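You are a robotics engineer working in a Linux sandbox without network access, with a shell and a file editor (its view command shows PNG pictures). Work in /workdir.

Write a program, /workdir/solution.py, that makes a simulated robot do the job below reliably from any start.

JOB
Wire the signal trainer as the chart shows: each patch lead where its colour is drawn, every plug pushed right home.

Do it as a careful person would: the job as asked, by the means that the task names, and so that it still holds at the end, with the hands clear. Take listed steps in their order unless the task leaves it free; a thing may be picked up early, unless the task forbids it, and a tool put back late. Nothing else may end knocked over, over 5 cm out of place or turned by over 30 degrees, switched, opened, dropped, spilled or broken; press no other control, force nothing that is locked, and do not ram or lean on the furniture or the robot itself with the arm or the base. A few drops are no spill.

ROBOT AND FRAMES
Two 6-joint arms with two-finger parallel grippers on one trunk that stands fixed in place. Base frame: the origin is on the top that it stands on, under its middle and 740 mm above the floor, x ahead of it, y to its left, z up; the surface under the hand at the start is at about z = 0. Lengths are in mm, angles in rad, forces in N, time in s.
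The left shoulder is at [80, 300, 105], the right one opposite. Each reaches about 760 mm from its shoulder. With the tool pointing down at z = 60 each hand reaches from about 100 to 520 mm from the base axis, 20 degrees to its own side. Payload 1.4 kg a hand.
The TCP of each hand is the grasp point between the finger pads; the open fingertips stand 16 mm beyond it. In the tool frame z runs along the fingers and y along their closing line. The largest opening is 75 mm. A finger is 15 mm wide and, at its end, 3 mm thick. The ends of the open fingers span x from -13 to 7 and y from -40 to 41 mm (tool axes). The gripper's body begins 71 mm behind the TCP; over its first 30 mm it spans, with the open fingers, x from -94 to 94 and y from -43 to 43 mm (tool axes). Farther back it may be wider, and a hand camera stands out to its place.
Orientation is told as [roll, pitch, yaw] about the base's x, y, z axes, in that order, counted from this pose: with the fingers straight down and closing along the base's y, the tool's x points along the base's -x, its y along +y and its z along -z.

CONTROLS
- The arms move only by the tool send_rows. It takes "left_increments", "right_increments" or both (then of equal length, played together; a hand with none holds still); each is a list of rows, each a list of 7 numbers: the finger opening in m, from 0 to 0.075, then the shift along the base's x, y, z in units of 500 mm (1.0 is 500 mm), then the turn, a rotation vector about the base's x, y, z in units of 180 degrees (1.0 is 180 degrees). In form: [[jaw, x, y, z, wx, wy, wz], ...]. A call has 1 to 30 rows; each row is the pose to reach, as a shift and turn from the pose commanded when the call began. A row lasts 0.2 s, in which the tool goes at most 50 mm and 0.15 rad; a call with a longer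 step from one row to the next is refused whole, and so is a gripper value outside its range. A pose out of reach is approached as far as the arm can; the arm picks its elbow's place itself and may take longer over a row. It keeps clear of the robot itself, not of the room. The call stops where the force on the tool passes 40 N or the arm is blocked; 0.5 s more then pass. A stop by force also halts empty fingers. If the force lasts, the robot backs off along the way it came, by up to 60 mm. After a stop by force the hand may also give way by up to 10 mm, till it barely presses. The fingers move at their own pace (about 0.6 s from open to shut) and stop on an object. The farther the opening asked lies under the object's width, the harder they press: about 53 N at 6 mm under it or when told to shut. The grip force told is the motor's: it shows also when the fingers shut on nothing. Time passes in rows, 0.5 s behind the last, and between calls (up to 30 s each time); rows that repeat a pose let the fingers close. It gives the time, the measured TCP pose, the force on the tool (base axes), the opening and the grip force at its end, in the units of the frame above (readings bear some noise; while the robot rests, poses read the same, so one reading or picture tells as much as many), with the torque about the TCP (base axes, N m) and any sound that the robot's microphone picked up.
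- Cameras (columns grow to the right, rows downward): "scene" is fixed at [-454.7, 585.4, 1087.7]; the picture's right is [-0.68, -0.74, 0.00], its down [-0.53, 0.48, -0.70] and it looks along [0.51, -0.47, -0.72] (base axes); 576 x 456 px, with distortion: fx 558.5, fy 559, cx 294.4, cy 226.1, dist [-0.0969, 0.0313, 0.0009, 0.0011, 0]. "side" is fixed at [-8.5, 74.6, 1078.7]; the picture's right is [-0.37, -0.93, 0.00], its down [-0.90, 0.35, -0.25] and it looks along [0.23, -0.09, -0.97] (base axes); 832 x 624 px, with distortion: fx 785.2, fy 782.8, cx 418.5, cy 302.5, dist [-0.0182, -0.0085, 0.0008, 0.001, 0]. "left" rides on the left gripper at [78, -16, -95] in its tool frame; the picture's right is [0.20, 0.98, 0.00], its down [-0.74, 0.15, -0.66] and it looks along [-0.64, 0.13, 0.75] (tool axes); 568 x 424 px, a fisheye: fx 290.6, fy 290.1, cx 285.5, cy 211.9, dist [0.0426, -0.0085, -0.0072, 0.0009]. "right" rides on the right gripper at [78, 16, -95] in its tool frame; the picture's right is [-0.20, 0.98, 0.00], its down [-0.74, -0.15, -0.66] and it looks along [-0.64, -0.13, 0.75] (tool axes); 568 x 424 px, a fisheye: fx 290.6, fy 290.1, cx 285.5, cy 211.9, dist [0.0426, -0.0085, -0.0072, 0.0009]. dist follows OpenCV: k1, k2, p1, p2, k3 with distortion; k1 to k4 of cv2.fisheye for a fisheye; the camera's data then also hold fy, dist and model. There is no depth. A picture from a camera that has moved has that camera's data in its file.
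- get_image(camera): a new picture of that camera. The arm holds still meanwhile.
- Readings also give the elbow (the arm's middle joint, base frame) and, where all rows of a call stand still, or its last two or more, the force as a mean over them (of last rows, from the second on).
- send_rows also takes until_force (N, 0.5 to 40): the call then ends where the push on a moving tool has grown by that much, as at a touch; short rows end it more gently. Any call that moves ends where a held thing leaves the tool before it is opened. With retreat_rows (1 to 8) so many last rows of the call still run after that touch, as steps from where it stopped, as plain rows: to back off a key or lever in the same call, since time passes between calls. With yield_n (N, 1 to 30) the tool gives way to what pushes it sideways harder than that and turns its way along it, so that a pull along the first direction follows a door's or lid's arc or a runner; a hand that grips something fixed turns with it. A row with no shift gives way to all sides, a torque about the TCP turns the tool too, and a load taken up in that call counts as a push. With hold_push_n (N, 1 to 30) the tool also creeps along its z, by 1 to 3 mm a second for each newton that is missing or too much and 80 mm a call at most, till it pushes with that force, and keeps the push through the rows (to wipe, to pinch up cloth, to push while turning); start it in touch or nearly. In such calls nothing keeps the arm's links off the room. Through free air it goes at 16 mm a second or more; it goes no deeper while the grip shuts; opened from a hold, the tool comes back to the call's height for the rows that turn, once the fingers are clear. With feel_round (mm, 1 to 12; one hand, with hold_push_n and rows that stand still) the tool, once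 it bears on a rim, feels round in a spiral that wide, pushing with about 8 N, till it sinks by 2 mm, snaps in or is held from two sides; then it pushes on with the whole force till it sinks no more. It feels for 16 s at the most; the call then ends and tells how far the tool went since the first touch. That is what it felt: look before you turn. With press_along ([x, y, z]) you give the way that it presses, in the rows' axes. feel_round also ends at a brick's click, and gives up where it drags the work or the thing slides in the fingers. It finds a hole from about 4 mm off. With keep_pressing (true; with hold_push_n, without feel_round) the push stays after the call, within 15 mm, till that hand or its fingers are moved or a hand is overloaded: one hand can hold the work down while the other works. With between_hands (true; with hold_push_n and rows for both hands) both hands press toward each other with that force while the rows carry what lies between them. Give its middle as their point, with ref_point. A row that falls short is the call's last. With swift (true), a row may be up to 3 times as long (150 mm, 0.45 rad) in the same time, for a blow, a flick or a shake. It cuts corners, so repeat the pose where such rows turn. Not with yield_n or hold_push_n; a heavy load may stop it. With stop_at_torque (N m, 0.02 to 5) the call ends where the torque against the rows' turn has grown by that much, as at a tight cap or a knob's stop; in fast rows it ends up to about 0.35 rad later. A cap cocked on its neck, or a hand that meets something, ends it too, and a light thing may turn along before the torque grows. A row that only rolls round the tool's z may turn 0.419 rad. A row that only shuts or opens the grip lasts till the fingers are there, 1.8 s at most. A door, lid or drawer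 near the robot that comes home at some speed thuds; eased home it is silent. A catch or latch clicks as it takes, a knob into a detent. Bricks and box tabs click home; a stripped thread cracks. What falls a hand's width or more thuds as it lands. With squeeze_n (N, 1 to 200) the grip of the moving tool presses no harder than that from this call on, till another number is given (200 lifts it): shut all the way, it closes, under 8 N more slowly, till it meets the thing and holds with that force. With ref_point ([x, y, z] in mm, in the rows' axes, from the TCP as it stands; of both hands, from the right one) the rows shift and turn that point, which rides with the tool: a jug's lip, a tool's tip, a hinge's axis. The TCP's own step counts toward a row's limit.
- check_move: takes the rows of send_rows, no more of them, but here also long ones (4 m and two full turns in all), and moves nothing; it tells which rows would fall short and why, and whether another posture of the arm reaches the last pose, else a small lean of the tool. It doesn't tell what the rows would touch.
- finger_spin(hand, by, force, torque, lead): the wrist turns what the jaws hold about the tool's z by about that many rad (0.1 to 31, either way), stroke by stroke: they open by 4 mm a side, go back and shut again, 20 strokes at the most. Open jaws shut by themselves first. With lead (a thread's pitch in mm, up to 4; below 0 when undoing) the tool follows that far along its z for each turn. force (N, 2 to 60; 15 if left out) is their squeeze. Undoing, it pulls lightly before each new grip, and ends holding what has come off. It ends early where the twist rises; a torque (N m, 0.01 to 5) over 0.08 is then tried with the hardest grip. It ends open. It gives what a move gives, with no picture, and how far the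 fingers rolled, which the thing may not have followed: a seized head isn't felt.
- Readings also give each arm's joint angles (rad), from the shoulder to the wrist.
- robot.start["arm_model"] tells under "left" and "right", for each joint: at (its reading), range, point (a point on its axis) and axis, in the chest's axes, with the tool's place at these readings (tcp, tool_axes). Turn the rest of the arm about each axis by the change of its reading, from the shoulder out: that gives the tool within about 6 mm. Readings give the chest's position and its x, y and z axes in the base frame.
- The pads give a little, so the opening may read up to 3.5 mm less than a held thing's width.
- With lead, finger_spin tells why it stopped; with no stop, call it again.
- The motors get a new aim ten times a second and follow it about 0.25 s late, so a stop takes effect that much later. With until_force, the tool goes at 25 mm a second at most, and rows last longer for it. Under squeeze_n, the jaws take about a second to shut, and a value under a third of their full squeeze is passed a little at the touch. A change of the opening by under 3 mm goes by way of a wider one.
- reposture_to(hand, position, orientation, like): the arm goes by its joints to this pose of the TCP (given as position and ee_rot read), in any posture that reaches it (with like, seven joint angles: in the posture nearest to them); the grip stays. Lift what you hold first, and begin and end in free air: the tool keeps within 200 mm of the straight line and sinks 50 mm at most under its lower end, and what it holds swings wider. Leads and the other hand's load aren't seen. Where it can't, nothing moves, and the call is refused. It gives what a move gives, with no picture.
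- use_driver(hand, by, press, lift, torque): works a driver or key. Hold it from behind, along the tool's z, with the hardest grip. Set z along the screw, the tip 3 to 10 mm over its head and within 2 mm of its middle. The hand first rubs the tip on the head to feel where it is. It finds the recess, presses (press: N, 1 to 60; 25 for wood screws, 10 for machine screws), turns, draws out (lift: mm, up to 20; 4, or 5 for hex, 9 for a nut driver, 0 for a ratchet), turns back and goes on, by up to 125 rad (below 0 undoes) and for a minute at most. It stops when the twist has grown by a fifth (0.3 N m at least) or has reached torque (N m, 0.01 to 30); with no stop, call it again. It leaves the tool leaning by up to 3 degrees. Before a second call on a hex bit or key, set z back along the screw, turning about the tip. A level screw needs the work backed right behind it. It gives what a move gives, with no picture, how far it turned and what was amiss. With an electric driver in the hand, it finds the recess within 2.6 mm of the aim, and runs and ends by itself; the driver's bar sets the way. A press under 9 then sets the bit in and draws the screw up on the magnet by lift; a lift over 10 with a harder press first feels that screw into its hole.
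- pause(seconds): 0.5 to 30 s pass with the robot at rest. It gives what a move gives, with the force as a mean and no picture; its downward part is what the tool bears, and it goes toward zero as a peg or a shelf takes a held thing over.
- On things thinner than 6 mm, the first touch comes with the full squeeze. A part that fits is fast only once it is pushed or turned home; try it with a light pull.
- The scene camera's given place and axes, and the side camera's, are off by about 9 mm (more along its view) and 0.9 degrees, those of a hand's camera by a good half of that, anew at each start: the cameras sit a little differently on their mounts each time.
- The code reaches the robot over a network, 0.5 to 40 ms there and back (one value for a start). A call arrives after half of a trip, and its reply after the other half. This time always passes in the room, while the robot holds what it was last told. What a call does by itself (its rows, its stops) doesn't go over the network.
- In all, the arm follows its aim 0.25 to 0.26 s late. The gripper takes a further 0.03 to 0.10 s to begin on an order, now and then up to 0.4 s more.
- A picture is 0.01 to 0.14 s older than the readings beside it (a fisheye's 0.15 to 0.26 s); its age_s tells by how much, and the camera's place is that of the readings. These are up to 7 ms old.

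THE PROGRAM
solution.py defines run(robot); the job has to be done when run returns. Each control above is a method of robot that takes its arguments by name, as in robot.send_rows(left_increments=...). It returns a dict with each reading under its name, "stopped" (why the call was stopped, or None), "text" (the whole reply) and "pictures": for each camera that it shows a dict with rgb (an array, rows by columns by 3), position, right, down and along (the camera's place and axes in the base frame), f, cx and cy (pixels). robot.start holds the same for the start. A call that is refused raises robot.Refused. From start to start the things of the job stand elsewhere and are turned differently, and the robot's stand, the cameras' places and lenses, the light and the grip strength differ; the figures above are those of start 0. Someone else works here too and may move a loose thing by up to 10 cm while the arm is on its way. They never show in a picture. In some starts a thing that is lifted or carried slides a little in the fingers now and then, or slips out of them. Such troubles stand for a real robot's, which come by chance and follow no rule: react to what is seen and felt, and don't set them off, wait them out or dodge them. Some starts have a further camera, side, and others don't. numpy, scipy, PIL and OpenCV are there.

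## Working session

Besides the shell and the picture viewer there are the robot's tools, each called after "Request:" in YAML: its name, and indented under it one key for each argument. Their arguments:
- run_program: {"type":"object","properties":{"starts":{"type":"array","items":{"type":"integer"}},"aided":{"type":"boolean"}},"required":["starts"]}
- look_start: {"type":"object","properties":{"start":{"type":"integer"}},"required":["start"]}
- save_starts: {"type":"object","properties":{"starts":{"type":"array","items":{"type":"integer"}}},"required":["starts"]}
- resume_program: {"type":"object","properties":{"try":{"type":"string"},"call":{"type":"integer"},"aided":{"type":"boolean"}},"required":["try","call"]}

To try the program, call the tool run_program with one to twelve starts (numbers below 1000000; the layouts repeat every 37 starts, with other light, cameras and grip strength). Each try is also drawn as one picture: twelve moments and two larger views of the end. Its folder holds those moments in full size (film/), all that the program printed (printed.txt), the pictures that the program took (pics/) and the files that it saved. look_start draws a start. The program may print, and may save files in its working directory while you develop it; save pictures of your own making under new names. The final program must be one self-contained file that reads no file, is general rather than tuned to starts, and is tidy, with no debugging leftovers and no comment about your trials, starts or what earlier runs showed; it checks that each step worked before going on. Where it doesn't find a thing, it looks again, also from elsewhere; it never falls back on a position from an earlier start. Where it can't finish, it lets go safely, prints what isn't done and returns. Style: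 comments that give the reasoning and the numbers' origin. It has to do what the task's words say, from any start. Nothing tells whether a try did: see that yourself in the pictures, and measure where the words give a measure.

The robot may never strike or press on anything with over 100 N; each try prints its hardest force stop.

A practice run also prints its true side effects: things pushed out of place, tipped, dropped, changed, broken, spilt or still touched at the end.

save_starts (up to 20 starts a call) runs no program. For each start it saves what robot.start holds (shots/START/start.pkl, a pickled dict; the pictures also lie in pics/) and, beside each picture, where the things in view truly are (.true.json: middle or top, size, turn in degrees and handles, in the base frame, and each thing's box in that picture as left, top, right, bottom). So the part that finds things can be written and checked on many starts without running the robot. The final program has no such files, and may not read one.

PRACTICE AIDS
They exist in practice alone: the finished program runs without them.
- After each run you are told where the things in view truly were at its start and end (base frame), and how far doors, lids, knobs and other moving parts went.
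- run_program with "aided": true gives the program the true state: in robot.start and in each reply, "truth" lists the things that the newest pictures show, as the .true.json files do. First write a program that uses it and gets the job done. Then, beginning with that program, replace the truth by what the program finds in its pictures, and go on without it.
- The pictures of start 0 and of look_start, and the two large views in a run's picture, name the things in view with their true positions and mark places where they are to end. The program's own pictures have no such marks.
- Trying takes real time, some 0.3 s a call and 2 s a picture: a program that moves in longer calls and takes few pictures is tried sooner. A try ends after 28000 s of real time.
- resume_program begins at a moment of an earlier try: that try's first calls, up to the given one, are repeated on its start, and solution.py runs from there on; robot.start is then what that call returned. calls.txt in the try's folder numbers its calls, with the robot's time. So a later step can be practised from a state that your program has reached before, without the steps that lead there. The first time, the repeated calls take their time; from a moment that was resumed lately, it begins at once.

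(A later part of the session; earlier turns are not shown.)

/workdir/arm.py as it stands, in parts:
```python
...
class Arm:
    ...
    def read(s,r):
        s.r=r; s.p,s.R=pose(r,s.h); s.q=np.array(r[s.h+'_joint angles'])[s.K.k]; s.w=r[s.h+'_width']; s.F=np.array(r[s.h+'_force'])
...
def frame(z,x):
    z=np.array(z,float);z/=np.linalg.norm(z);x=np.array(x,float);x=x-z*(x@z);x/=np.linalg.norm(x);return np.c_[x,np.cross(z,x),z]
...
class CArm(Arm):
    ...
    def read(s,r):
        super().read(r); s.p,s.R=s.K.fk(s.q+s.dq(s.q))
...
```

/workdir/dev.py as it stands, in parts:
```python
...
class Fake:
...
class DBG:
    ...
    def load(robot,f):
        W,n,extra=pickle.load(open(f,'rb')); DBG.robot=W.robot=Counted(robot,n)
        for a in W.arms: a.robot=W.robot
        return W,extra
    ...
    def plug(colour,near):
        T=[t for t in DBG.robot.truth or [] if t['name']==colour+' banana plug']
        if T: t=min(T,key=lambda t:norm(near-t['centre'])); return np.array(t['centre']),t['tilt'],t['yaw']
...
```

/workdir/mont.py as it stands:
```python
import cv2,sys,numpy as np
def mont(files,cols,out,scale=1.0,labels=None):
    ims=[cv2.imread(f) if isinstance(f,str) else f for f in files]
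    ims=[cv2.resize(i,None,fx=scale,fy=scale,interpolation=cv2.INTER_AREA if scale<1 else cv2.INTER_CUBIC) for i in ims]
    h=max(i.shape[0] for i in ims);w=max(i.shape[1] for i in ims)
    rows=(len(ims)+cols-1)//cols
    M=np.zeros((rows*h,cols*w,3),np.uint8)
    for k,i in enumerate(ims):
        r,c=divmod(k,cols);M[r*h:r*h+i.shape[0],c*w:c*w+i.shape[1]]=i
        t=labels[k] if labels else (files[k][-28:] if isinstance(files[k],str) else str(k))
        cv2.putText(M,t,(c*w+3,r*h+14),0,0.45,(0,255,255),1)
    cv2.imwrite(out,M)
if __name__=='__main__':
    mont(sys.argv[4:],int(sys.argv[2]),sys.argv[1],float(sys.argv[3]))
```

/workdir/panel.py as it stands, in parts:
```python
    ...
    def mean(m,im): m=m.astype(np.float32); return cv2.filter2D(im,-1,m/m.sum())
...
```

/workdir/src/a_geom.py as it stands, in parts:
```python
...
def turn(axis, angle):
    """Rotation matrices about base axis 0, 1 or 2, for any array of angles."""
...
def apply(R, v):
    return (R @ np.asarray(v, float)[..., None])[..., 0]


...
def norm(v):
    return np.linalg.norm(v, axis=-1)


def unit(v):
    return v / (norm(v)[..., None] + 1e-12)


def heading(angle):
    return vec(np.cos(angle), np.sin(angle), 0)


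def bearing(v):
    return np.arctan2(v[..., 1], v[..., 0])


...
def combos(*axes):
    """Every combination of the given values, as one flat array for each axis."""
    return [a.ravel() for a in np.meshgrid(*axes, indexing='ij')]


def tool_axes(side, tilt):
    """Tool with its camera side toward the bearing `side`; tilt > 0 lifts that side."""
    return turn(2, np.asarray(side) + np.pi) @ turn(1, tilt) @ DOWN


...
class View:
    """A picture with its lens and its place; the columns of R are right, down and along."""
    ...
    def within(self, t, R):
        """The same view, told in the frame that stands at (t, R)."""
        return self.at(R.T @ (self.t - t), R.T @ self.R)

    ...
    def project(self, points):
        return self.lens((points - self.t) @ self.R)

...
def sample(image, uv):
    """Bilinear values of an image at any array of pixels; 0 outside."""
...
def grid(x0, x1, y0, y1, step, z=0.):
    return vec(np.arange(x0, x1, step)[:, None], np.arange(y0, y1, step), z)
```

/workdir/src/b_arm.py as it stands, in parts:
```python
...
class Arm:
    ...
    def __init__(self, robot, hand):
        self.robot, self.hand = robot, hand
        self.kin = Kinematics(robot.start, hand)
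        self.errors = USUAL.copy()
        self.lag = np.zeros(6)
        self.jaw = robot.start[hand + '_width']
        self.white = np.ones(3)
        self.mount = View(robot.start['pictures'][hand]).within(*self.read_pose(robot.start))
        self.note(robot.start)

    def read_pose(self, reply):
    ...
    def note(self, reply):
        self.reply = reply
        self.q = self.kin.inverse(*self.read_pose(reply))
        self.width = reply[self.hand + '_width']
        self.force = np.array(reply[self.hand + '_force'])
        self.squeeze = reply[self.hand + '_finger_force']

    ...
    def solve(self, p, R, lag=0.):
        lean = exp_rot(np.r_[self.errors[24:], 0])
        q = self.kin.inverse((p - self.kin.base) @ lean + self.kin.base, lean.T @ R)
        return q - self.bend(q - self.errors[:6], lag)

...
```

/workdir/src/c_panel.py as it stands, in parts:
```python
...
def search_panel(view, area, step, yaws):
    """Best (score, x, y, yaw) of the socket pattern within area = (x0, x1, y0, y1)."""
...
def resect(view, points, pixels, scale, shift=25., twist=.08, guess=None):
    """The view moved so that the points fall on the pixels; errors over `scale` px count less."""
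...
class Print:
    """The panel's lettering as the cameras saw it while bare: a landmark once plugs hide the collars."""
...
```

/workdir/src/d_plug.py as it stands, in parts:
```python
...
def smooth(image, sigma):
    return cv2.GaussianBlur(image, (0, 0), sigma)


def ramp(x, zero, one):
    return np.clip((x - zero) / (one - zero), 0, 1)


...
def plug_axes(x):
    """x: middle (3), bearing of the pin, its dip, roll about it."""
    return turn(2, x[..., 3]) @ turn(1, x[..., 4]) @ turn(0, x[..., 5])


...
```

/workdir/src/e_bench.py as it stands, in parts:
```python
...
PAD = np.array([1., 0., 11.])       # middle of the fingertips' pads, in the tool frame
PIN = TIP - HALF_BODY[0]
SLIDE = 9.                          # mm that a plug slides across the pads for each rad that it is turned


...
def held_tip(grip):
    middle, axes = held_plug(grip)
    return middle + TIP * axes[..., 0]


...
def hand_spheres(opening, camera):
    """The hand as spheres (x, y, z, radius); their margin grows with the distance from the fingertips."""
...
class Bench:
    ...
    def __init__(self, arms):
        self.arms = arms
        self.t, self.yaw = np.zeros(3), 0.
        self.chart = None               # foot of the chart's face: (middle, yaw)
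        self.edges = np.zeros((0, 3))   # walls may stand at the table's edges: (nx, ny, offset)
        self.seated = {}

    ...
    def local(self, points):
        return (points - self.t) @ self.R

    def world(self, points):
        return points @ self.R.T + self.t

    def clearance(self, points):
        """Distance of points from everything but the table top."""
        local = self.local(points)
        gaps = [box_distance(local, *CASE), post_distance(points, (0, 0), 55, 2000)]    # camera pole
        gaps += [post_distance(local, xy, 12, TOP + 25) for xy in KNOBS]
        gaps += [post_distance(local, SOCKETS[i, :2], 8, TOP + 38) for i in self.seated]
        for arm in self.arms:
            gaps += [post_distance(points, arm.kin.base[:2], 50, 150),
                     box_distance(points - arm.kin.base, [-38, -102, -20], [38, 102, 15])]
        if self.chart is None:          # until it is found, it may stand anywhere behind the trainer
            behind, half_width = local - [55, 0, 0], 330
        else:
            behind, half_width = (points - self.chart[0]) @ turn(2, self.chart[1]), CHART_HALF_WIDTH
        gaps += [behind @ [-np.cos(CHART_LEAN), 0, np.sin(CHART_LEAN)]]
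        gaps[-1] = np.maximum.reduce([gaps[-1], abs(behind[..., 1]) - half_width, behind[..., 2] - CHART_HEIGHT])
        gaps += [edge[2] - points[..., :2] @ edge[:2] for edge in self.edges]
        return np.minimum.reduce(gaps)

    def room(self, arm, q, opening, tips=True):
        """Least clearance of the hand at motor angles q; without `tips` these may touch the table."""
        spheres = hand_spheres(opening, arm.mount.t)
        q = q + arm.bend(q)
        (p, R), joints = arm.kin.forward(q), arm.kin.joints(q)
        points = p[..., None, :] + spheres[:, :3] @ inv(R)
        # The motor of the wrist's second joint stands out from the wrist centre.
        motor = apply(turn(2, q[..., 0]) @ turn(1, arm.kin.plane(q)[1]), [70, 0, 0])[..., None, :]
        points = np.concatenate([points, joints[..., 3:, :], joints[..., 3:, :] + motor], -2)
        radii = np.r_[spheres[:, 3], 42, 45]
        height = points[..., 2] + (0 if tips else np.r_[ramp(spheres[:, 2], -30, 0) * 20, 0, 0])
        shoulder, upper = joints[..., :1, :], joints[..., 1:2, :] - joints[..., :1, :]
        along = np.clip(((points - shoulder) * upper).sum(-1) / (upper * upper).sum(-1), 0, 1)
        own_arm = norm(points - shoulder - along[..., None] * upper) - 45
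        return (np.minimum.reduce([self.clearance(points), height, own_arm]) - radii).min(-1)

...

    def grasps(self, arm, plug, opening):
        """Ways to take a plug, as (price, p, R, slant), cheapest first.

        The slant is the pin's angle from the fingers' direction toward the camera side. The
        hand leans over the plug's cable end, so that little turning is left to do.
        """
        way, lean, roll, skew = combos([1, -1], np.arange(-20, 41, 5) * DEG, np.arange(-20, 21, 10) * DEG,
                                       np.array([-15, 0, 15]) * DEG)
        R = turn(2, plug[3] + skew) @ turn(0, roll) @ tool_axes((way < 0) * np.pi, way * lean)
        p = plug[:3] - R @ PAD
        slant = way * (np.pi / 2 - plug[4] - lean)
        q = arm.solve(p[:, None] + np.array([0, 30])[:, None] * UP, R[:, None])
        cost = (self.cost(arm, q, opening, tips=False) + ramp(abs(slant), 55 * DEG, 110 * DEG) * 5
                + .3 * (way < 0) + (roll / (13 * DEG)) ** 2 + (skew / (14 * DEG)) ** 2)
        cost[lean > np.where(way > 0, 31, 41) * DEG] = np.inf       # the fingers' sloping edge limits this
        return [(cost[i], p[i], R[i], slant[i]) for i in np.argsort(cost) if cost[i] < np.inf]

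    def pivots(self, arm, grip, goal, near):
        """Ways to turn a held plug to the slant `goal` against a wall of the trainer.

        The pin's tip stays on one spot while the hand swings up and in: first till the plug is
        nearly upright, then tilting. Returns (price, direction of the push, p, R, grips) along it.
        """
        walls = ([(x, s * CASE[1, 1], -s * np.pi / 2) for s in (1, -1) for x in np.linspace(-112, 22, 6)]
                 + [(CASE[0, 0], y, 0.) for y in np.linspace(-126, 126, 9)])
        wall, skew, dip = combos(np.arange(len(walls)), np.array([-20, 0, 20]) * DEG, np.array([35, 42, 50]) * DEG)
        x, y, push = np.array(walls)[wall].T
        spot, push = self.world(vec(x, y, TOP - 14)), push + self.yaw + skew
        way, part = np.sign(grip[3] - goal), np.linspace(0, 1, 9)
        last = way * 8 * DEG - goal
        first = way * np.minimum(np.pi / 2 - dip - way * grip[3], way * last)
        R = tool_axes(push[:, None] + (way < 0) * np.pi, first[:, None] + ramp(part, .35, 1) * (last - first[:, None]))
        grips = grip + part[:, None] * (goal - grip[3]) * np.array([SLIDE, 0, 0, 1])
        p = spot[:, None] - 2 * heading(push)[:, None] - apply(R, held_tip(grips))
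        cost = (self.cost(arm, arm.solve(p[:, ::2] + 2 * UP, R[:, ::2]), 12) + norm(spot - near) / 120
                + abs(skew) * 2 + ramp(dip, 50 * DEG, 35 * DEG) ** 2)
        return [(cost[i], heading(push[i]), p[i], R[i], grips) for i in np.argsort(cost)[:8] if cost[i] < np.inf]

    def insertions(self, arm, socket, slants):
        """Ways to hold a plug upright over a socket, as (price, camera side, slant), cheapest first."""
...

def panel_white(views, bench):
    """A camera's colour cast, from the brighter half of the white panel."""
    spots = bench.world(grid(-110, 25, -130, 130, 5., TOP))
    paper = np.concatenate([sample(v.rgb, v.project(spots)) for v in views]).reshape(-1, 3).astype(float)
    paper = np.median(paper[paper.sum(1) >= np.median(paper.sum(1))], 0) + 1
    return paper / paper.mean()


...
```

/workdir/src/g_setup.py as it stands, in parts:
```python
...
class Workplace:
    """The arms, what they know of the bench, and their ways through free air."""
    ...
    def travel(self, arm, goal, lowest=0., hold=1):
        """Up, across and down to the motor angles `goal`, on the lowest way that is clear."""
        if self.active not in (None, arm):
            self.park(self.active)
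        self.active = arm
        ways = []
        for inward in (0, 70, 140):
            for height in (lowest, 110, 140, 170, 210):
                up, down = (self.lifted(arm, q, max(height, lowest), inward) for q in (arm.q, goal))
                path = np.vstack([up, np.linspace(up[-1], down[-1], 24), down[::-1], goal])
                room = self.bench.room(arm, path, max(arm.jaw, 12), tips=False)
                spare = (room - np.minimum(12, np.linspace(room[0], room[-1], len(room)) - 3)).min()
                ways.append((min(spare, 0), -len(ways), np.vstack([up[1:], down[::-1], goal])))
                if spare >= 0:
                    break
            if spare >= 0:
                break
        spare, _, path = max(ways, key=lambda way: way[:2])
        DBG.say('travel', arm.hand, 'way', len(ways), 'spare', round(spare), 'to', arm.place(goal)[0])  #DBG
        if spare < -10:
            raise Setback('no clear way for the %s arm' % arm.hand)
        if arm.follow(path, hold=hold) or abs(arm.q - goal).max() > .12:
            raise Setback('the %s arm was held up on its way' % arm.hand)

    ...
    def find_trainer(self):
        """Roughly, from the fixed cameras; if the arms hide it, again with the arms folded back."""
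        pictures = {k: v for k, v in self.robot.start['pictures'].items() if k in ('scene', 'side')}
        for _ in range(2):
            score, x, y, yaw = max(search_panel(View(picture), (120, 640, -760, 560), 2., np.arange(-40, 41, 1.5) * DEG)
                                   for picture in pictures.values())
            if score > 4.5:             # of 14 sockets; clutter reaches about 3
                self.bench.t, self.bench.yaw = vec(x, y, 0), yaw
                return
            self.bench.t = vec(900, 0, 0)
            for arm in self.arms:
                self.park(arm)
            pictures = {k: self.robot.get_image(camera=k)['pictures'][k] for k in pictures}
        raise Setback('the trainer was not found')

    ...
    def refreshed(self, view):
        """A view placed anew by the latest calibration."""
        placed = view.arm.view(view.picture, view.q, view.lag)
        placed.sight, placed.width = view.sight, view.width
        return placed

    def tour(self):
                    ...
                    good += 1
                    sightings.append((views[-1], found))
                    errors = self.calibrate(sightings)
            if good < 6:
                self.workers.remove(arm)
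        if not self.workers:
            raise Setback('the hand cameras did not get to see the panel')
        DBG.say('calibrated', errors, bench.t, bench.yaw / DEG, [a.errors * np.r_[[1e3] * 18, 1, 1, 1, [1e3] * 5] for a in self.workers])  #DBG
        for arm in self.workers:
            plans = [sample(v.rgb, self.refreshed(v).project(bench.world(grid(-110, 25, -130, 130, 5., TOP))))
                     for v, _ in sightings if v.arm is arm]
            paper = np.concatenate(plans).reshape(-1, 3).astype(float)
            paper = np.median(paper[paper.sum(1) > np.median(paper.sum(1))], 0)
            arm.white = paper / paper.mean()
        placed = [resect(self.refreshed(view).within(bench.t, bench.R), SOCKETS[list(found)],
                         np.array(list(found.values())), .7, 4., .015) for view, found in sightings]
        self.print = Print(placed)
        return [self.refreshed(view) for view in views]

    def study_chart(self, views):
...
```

View /workdir/v/a.png

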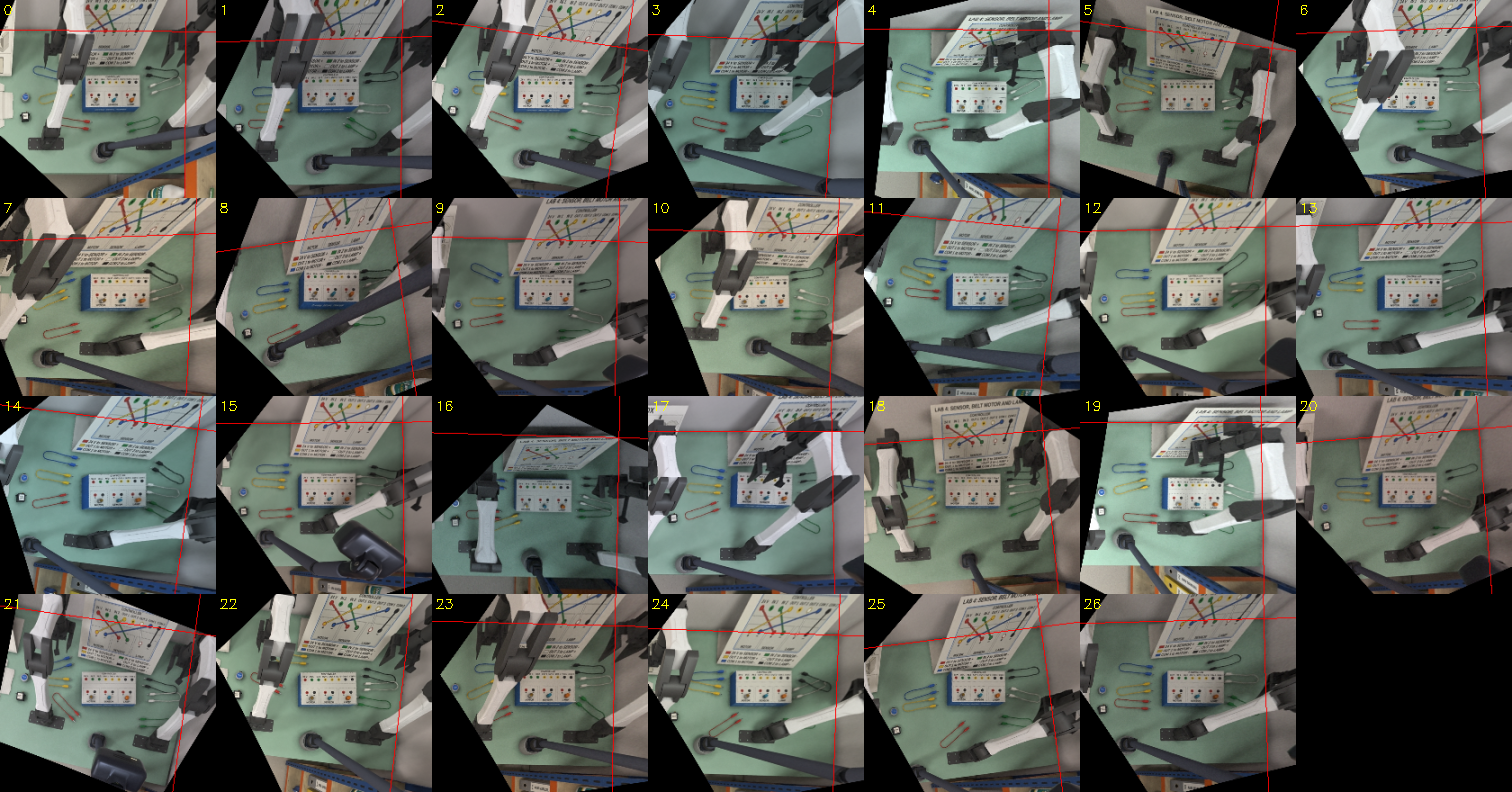

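```bash
cd /workdir && python3 - <<'E'
s=open('src/e_bench.py').read()
a=s.index("def panel_white(")
s=s[:a]+'''def panel_white(views):
    """A camera's colour cast, from the brighter half of the white panel (views in its frame)."""
    spots = grid(-110, 25, -130, 130, 5., TOP)
    paper = np.concatenate([sample(v.rgb, v.project(spots)) for v in views]).reshape(-1, 3).astype(float)
    paper = np.median(paper[paper.sum(1) >= np.median(paper.sum(1))], 0) + 1
    return paper / paper.mean()


def find_edges(views):
    """Straight ends of the table's green top near the trainer, as (nx, ny, offset) in its frame."""
    spots = grid(-480, 421, -520, 521, 5.)
    table, seen = np.zeros((2,) + spots.shape[:2], bool)
    for view in views:
        rgb = smooth(sample(view.rgb, view.project(spots)) / panel_white([view]), .7)
        shows = rgb.min(-1) > 0
        green = norm(rgb / (rgb.sum(-1, keepdims=True) + 1e-9) - TABLE_HUE) < .025
        table |= ndimage.binary_opening(green, np.ones((7, 7)))
        seen |= shows
    edges = []
    for side in (0, np.pi / 2, -np.pi / 2) if table.sum() > 2000 else ():
        normals = heading(side + np.arange(-15, 15.1, .5) * DEG)
        reach = np.sort(spots[table] @ normals.T, 0)
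        i = reach[-150:].var(0).argmin()        # the true edge has most of the table right along it
        beyond = spots @ normals[i] - reach[-60, i]
        if (seen & (beyond > 20) & (beyond < 30)).sum() > 200:
            edges.append((*normals[i, :2], reach[-60, i]))
    return edges
'''
s=s.replace("self.edges = np.zeros((0, 3))   # walls may stand at the table's edges: (nx, ny, offset)","self.edges = []                 # walls may stand at the table's edges")
s=s.replace("gaps += [edge[2] - points[..., :2] @ edge[:2] for edge in self.edges]","gaps += [edge[2] - local[..., :2] @ edge[:2] for edge in self.edges]")
s=s.replace('''SLIDE = 9.                          # mm that a plug slides across the pads for each rad that it is turned
''','''# A plug turns about its rear end, so its middle slides over the pads: mm (x, y, z) and change of
# slant for each rad, when the pin starts on the camera's side (1) or on the other (-1).
SLIDE = {1: np.array([-9., 0, 5.5, -1]), -1: np.array([9., 0, -1, 1])}
GRIP_BACK = {1: 2., -1: 4.}         # gripped so far behind its middle, it ends well between the pads
''')
s=s.replace("grips = grip + part[:, None] * (goal - grip[3]) * np.array([SLIDE, 0, 0, 1])","grips = grip + part[:, None] * abs(goal - grip[3]) * SLIDE[way]")
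s=s.replace("way, part = np.sign(grip[3] - goal), np.linspace(0, 1, 9)","way, part = 1 if grip[3] > goal else -1, np.linspace(0, 1, 9)")
a=s.index("    def grasps("); b=s.index("    def pivots(")
s=s[:a]+'''    def grasps(self, arm, plug, opening):
        """Ways to take a plug, as (price, p, R, grip), cheapest first.

        The slant is the pin's angle from the fingers' direction toward the camera side. The
        hand leans over the plug's cable end, so that little turning is left to do.
        """
        way, lean, roll, skew = combos([1, -1], np.arange(-20, 41, 5) * DEG, np.arange(-20, 21, 10) * DEG,
                                       np.array([-15, 0, 15]) * DEG)
        R = turn(2, plug[3] + skew) @ turn(0, roll) @ tool_axes((way < 0) * np.pi, way * lean)
        back = np.where(way > 0, GRIP_BACK[1], GRIP_BACK[-1])[:, None] * plug_axes(plug)[:, 0]
        p = plug[:3] - back - R @ PAD + 2 * UP      # the fingertips' corners meet the table first
        grip = np.c_[apply(inv(R), plug[:3] - p) * [1, 0, 1], way * (np.pi / 2 - plug[4] - lean)]
        q = arm.solve(p[:, None] + np.array([0, 30])[:, None] * UP, R[:, None])
        cost = (self.cost(arm, q, opening, tips=False) + ramp(abs(grip[:, 3]), 55 * DEG, 110 * DEG) * 5
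                + .3 * (way < 0) + (roll / (13 * DEG)) ** 2 + (skew / (14 * DEG)) ** 2)
        cost[lean > np.where(way > 0, 31, 41) * DEG] = np.inf       # the fingers' sloping edge limits this
        return [(cost[i], p[i], R[i], grip[i]) for i in np.argsort(cost) if cost[i] < np.inf]

'''+s[b:]
# load spheres
s=s.replace('''    def room(self, arm, q, opening, tips=True):
        """Least clearance of the hand at motor angles q; without `tips` these may touch the table."""
        spheres = hand_spheres(opening, arm.mount.t)
''','''    def room(self, arm, q, opening, tips=True, grip=None):
        """Least clearance of the hand, and of a plug held at `grip`, at motor angles q.

        Without `tips` the fingertips may touch the table.
        """
        spheres = hand_spheres(opening, arm.mount.t)
        if grip is not None:
            spheres = np.vstack([spheres, np.r_[held_tip(grip), 3], np.r_[(held_tip(grip) + grip[:3]) / 2, 7]])
''')
open('src/e_bench.py','w').write(s)

s=open('src/g_setup.py').read()
a=s.index("            score, x, y, yaw = max(search_panel"); b=s.index("            self.bench.t = vec(900")
s=s[:a]+'''            views = [View(picture) for picture in pictures.values()]
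            fits = [search_panel(view, (120, 640, -760, 560), 2., np.arange(-40, 41, 1.5) * DEG) for view in views]
            score, x, y, yaw = max(fits)
            if score > 4.5:             # of 14 sockets; clutter reaches about 3
                self.bench.t, self.bench.yaw = vec(x, y, 0), yaw
                self.bench.edges = find_edges([view.within(vec(x, y, 0), turn(2, yaw))
                                               for view, (score, x, y, yaw) in zip(views, fits) if score > 4.5])
                return
'''+s[b:]
a=s.index("        for arm in self.workers:\n            plans"); b=s.index("        self.print = Print(placed)")
s=s[:a]+'''        placed = [resect(self.refreshed(view).within(bench.t, bench.R), SOCKETS[list(found)],
                         np.array(list(found.values())), .7, 4., .015) for view, found in sightings]
        for arm in self.workers:
            arm.white = panel_white([view for view in placed if view.arm is arm])
'''+s[b:]
s=s.replace("room = self.bench.room(arm, path, max(arm.jaw, 12), tips=False)","room = self.bench.room(arm, path, max(arm.jaw, 12), False, arm.held)")
open('src/g_setup.py','w').write(s)

s=open('src/b_arm.py').read()
s=s.replace("        self.white = np.ones(3)\n","        self.white = np.ones(3)\n        self.held = None                # the grip on the plug in hand\n        self.sounds = ''\n")
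s=s.replace("        self.reply = reply\n","        self.reply = reply\n        self.sounds += str(reply.get('heard') or '')\n")
open('src/b_arm.py','w').write(s)
E
cat > t13.py <<'E'
from dev import *
# feasibility of all initial plugs with the wall
wir={'red':(0,10),'yellow':(8,3),'blue':(9,6),'green':(11,2),'white':(12,5),'black':(13,7)}
for s in range(27):
    st=pickle.load(open(f'shots/{s}/start.pkl','rb'))
    W=Workplace(Fake(st)); W.find_trainer(); b=W.bench; E=b.edges
    v=View(st['pictures']['scene']); sc,x,y,yaw=search_panel(v,(120,640,-760,560),2.,np.arange(-40,41,1.5)*DEG)
    E2=find_edges([v.within(vec(x,y,0),turn(2,yaw))])
    f=lambda E:' '.join('%.1f/%.0f'%(np.arctan2(e[1],e[0])/DEG,e[2]) for e in E)
    print(s,f(E),'| scene %.1f'%sc,f(E2))
E
python3 t13.py; cat shots/0/pics/*side.true.json | head -c 600
```

```text
0 0.0/330 -90.5/434 | scene 11.0 -0.5/323 -89.5/431
1 1.5/278 -90.5/435 | scene 11.7 1.5/276 -89.5/434
2 -9.5/288 -99.0/450 | scene 12.3 -9.5/286 -99.0/449
3 -2.0/279 -93.0/428 | scene 11.1 -2.0/278 -92.5/425
4 0.0/335 -89.0/431 | scene 12.2 0.5/333 -86.5/406
5 -12.0/276 -101.5/428 | scene 12.1 -12.0/274 -89.5/352
6 2.0/331 -87.0/423 | scene 10.2 2.0/331 -87.0/423
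7 3.5/278 -91.5/468 | scene 9.2 3.5/278 -91.5/468
8 8.5/279 -81.0/427 | scene 11.2 9.0/277 -81.0/427
9 -1.5/267 -91.0/434 | scene 11.4 -0.5/261 -89.5/426
10 -6.0/295 -94.0/440 | scene 10.4 -11.5/255 -94.5/439
11 -6.0/363 -97.0/443 | scene 11.3 -6.0/363 -96.5/443
12 0.5/327 -90.5/438 | scene 11.3 0.5/327 -91.0/435
13 1.0/353 -88.5/445 | scene 10.6 1.0/353 -88.5/445
14 -6.5/373 -98.5/451 | scene 10.8 -6.5/373 -98.5/451
15 0.5/349 -89.5/445 | scene 12.0 0.5/349 -90.5/433
16 1.0/285 -90.5/437 | scene 12.1 4.5/180 -90.5/437
17 1.0/294 -87.5/434 | scene 7.7 2.0/294 -87.5/433
18 5.0/271 -84.5/424 | scene 11.3 5.0/271 -85.0/423
19 0.0/350 -89.0/415 | scene 11.6 -0.5/343 -91.5/417
20 5.0/282 -85.0/442 | scene 10.8 5.0/280 -85.0/433
21 -13.5/302 -103.0/441 | scene 12.3 -13.0/299 -103.0/435
22 -97.0/435 | scene 12.3 -8.0/353 -97.0/435
23 -1.5/331 -91.0/414 | scene 11.6 -92.0/411
24 -1.5/285 -92.0/453 | scene 11.2 -1.5/285 -91.0/448
25 6.5/266 -83.0/424 | scene 11.7 6.5/265 -82.0/416
26 1.0/348 -89.0/434 | scene 11.6 1.0/348 -89.0/434
{"time_s": 0.0, "things": [{"name": "red patch lead", "centre": [176.0, 173.0, 3.0], "corners": [[144.0, 100.0, 6.0], [183.0, 94.0, 6.0], [203.0, 235.0, 2.0], [172.0, 238.0, 2.0]], "top_z": 6.0, "box": [250, 376, 359, 426]}, {"name": "red banana plug", "centre": [140.0, 76.0, 6.0], "size": [12.0, 12.0, 51.0], "yaw": -105.0, "tilt": 90, "foot_top_z": [0.0, 12.0], "box": [358, 396, 395, 408]}, {"name": "red banana plug", "centre": [179.0, 69.0, 6.0], "size": [12.0, 12.0, 51.0], "yaw": -107.0, "tilt": 90, "foot_top_z": [0.0, 12.0], "box": [353, 367, 388, 380]}, {"name": "green patch lead", "centr
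```

```bash
cd /workdir && cat > t14.py <<'E'
from dev import *
import sys
wir={'red':(0,10),'yellow':(8,3),'blue':(9,6),'green':(11,2),'white':(12,5),'black':(13,7)}
def best_plan(b,arms,x,socket):
    out=[]
    for arm in arms:
        ins=b.insertions(arm,socket,np.arange(10,31,5)*DEG)
        if not ins: continue
        G=b.grasps(arm,x,OPEN)
        for way in(1,-1):
            g=[k for k in G if k[3][3]*way>0][:1]
            if not g: continue
            P=b.pivots(arm,g[0][3],ins[0][2],x[:3])
            out.append((g[0][0]+ins[0][0]+(P[0][0] if P else 50),arm.hand[0],round(g[0][3][3]/DEG),round(g[0][0],1),round(ins[0][0],1)))
    return min(out) if out else None
for s in range(27):
    st=pickle.load(open(f'shots/{s}/start.pkl','rb'))
    W=Workplace(Fake(st)); W.find_trainer(); b=W.bench
    T={}
    for f in glob.glob(f'shots/{s}/pics/*.true.json'):
        for t in json.load(open(f))['things']:
            if 'lead' in t['name']: T[t['name'].split()[0]]=t
    ch=(b.world(vec(110,0,0)),b.yaw); b.chart=ch
    arms=[a for a in W.arms if norm(b.world(CASE.mean(0))-a.kin.base)<560]
    o=[]
    for c in wir:
        if c not in T or len(T[c]['corners'])<4: o.append(c+'?'); continue
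        C=np.array(T[c]['corners'],float); C=C[np.argsort(-C[:,2])]
        d=unit((C[:2].mean(0)-C[2:].mean(0))*[1,1,0])
        for k in(0,1):
            x=np.r_[(C[k]+20*d)[:2],6,bearing(d),0,0]
            r=best_plan(b,arms,x,wir[c][k])
            o.append(c[:3]+('NONE' if r is None else ' %s%d %.0f'%(r[1],r[2],r[0])+('' if r[0]<6 else ' (%.1f %.1f)'%r[3:])))
    print(s,b.t[:2].round(),'|'.join(o))
E
time python3 t14.py
```

```text
0 [364. -40.] red l-50 1|red l-50 1|yel l-55 1|yel l-55 1|blu l-55 2|blu l-55 3|gre r-55 2|gre r-50 1|whi r-55 3|whi r65 2|bla r-55 4|bla r-50 2
1 [424. -60.] red l-55 2|red l-50 2|yel l-55 1|yel l-55 2|blu l-50 1|bluNONE|gre r-50 3|gre r-55 1|whi r-55 1|whi r-55 1|bla r-55 1|bla r-55 2
2 [406. -48.] red l-50 1|red l-50 1|yel l-55 2|yel l-50 1|blu l-55 2|bluNONE|gre r60 4|gre r-50 2|whi r-55 1|whi r-55 1|bla r-55 2|bla r60 2
3 [ 372. -362.] red r60 2|red r60 1|yel r65 2|yel r65 2|blu r60 2|blu r65 3|gre r65 3|gre r65 2|whi r70 2|whi r75 3|bla r80 4|bla r85 5
4 [ 316. -308.] red r60 3|red r60 1|yel r75 3|yel r80 3|blu r85 4|blu r80 4|gre r60 2|gre r60 1|whi r75 3|whi r75 3|bla r75 3|bla r75 4
5 [382. -28.] red l-50 1|red l-50 1|yel l-55 1|yel l-50 1|blu l-55 2|bluNONE|gre r-70 4|gre r-65 3|whi r65 2|whi r60 1|bla r-55 2|bla r-55 3
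6 [362. -46.] red l-50 1|red l-50 1|yel l-55 1|yel l-55 1|blu l-50 1|blu l-55 3|gre r-50 3|gre r-50 1|whi r-55 2|whi r-55 2|bla r-55 1|blaNONE
7 [ 392. -330.] red r60 2|red r60 1|yel r60 1|yel r60 2|blu r60 1|blu r60 2|gre r75 3|gre r75 3|whi r85 4|whi r85 4|bla r60 2|bla r60 4
8 [ 352. -324.] red r60 3|red r60 2|yel r60 2|yel r65 2|blu r65 2|blu r60 2|gre r60 2|gre r60 2|whi r65 3|whiNONE|bla r85 4|bla r90 5
9 [ 458. -344.] red r60 2|red r60 2|yel r60 2|yel r60 2|blu r95 6 (4.2 0.2)|blu r100 7 (4.8 0.2)|gre r60 2|gre r60 2|whi r65 2|whi r60 2|bla r95 6 (4.2 0.2)|bla r100 7 (4.7 0.2)
10 [334.  10.] red l-60 5|red l-55 1|yel l-50 1|yel l-55 1|blu l-55 1|blu l-50 2|gre r-50 2|gre r-55 1|whi r-50 1|whi r-55 1|bla r-55 1|bla r-55 1
11 [ 390. -328.] red r60 1|red r60 2|yel r75 3|yel r75 4|blu r65 3|bluNONE|gre r85 4|gre r85 4|whi r80 4|whi r85 4|bla r-55 6|bla r-50 3
12 [ 400. -362.] red r60 1|red r60 1|yel r60 1|yel r60 1|blu r65 3|blu r70 3|gre r-50 2|gre r60 3|whi r85 4|whi r90 4|bla r95 5|bla r95 5
13 [ 386. -412.] red r60 2|red r60 1|yel r65 2|yel r60 2|blu r-55 3|blu r-50 3|gre r85 4|gre r85 4|whi r95 5|whi r100 6|bla r105 7 (5.2 0.2)|blaNONE
14 [ 380. -398.] red r60 2|red r60 2|yel r65 2|yel r60 2|bluNONE|bluNONE|gre r70 3|gre r75 3|whi r80 4|whi r85 4|bla r65 6|bla r-70 10 (6.1 0.2)
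15 [ 298. -334.] red r60 1|red r60 1|yel r65 2|yel r65 3|blu r60 2|bluNONE|gre r75 3|gre r-55 3|whi r70 2|whi r65 2|bla r85 4|bla r85 5
16 [412. -42.] red l-55 2|red l-50 1|yel l-50 1|yel l-50 1|blu l-50 1|bluNONE|gre r-60 2|gre r-55 2|whi r-55 1|whi r-50 1|bla r-55 2|bla r-55 2
17 [ 430. -404.] red r60 1|red r60 2|yel r65 2|yel r60 2|blu r70 3|blu r60 3|gre r60 2|gre r60 2|whi r100 7 (4.1 0.2)|whi r105 10 (4.5 0.2)|bla r110 11 (5.6 0.2)|bla r105 13 (7.1 0.2)
18 [430. -66.] red l-55 2|red l-55 2|yel l-55 1|yel l-50 2|blu l-50 1|bluNONE|gre r60 2|gre r60 2|whi r-55 1|whi r-55 1|bla r-55 1|bla r-55 1
19 [ 320. -374.] red r60 3|red r60 1|yel r60 2|yel r60 2|blu r60 3|blu r65 3|gre r60 2|gre r60 1|whi r75 3|whi r80 3|blaNONE|bla r75 4
20 [ 464. -338.] red r60 2|red r60 2|yel r65 2|yel r70 3|blu r60 3|blu r65 4|gre r60 2|gre r60 2|whi r65 2|whi r65 3|bla r100 8 (4.8 0.2)|bla r110 11 (5.6 0.2)
21 [346.  22.] red l-55 2|red l-55 1|yel l-50 1|yel l-50 1|blu l-55 1|blu l-50 2|gre r-55 4|gre r-55 2|whi r-55 2|whi r-55 2|bla r-50 4|bla r60 5
22 [336. -48.] red l-55 2|red l-55 2|yel l-75 6 (2.7 0.3)|yelNONE|blu l-50 8 (6.2 0.2)|bluNONE|gre r-55 1|gre r-55 1|whi r110 17 (10.0 0.2)|whi r60 2|bla r-50 1|bla r-55 1
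23 [356. -54.] red l-50 2|red l-55 1|yel l-50 1|yel l-50 2|blu l-55 1|bluNONE|gre r-55 1|gre r-55 1|whi r-60 2|whi r-55 2|bla r-50 1|bla r-55 3
24 [ 354. -290.] red r75 3|red r60 1|yel r75 3|yel r75 3|blu r60 2|blu r65 2|gre r60 2|gre r60 1|whi r75 3|whi r75 3|bla r70 2|bla r70 3
25 [ 446. -378.] red r-55 2|red r-55 1|yel r60 1|yel r65 2|blu r60 1|blu r60 2|gre r65 2|gre r65 2|whi r75 3|whi r80 4|bla r-80 8 (5.2 0.2)|bla r110 12 (6.3 0.2)
26 [ 332. -342.] red r60 2|red r60 2|yel r60 1|yel r60 2|blu r65 2|blu r60 5|gre r80 3|gre r85 4|whi r80 3|whi r75 3|bla r75 4|blaNONE
real	0m42.720s
user	0m45.557s
sys	0m0.575s
```

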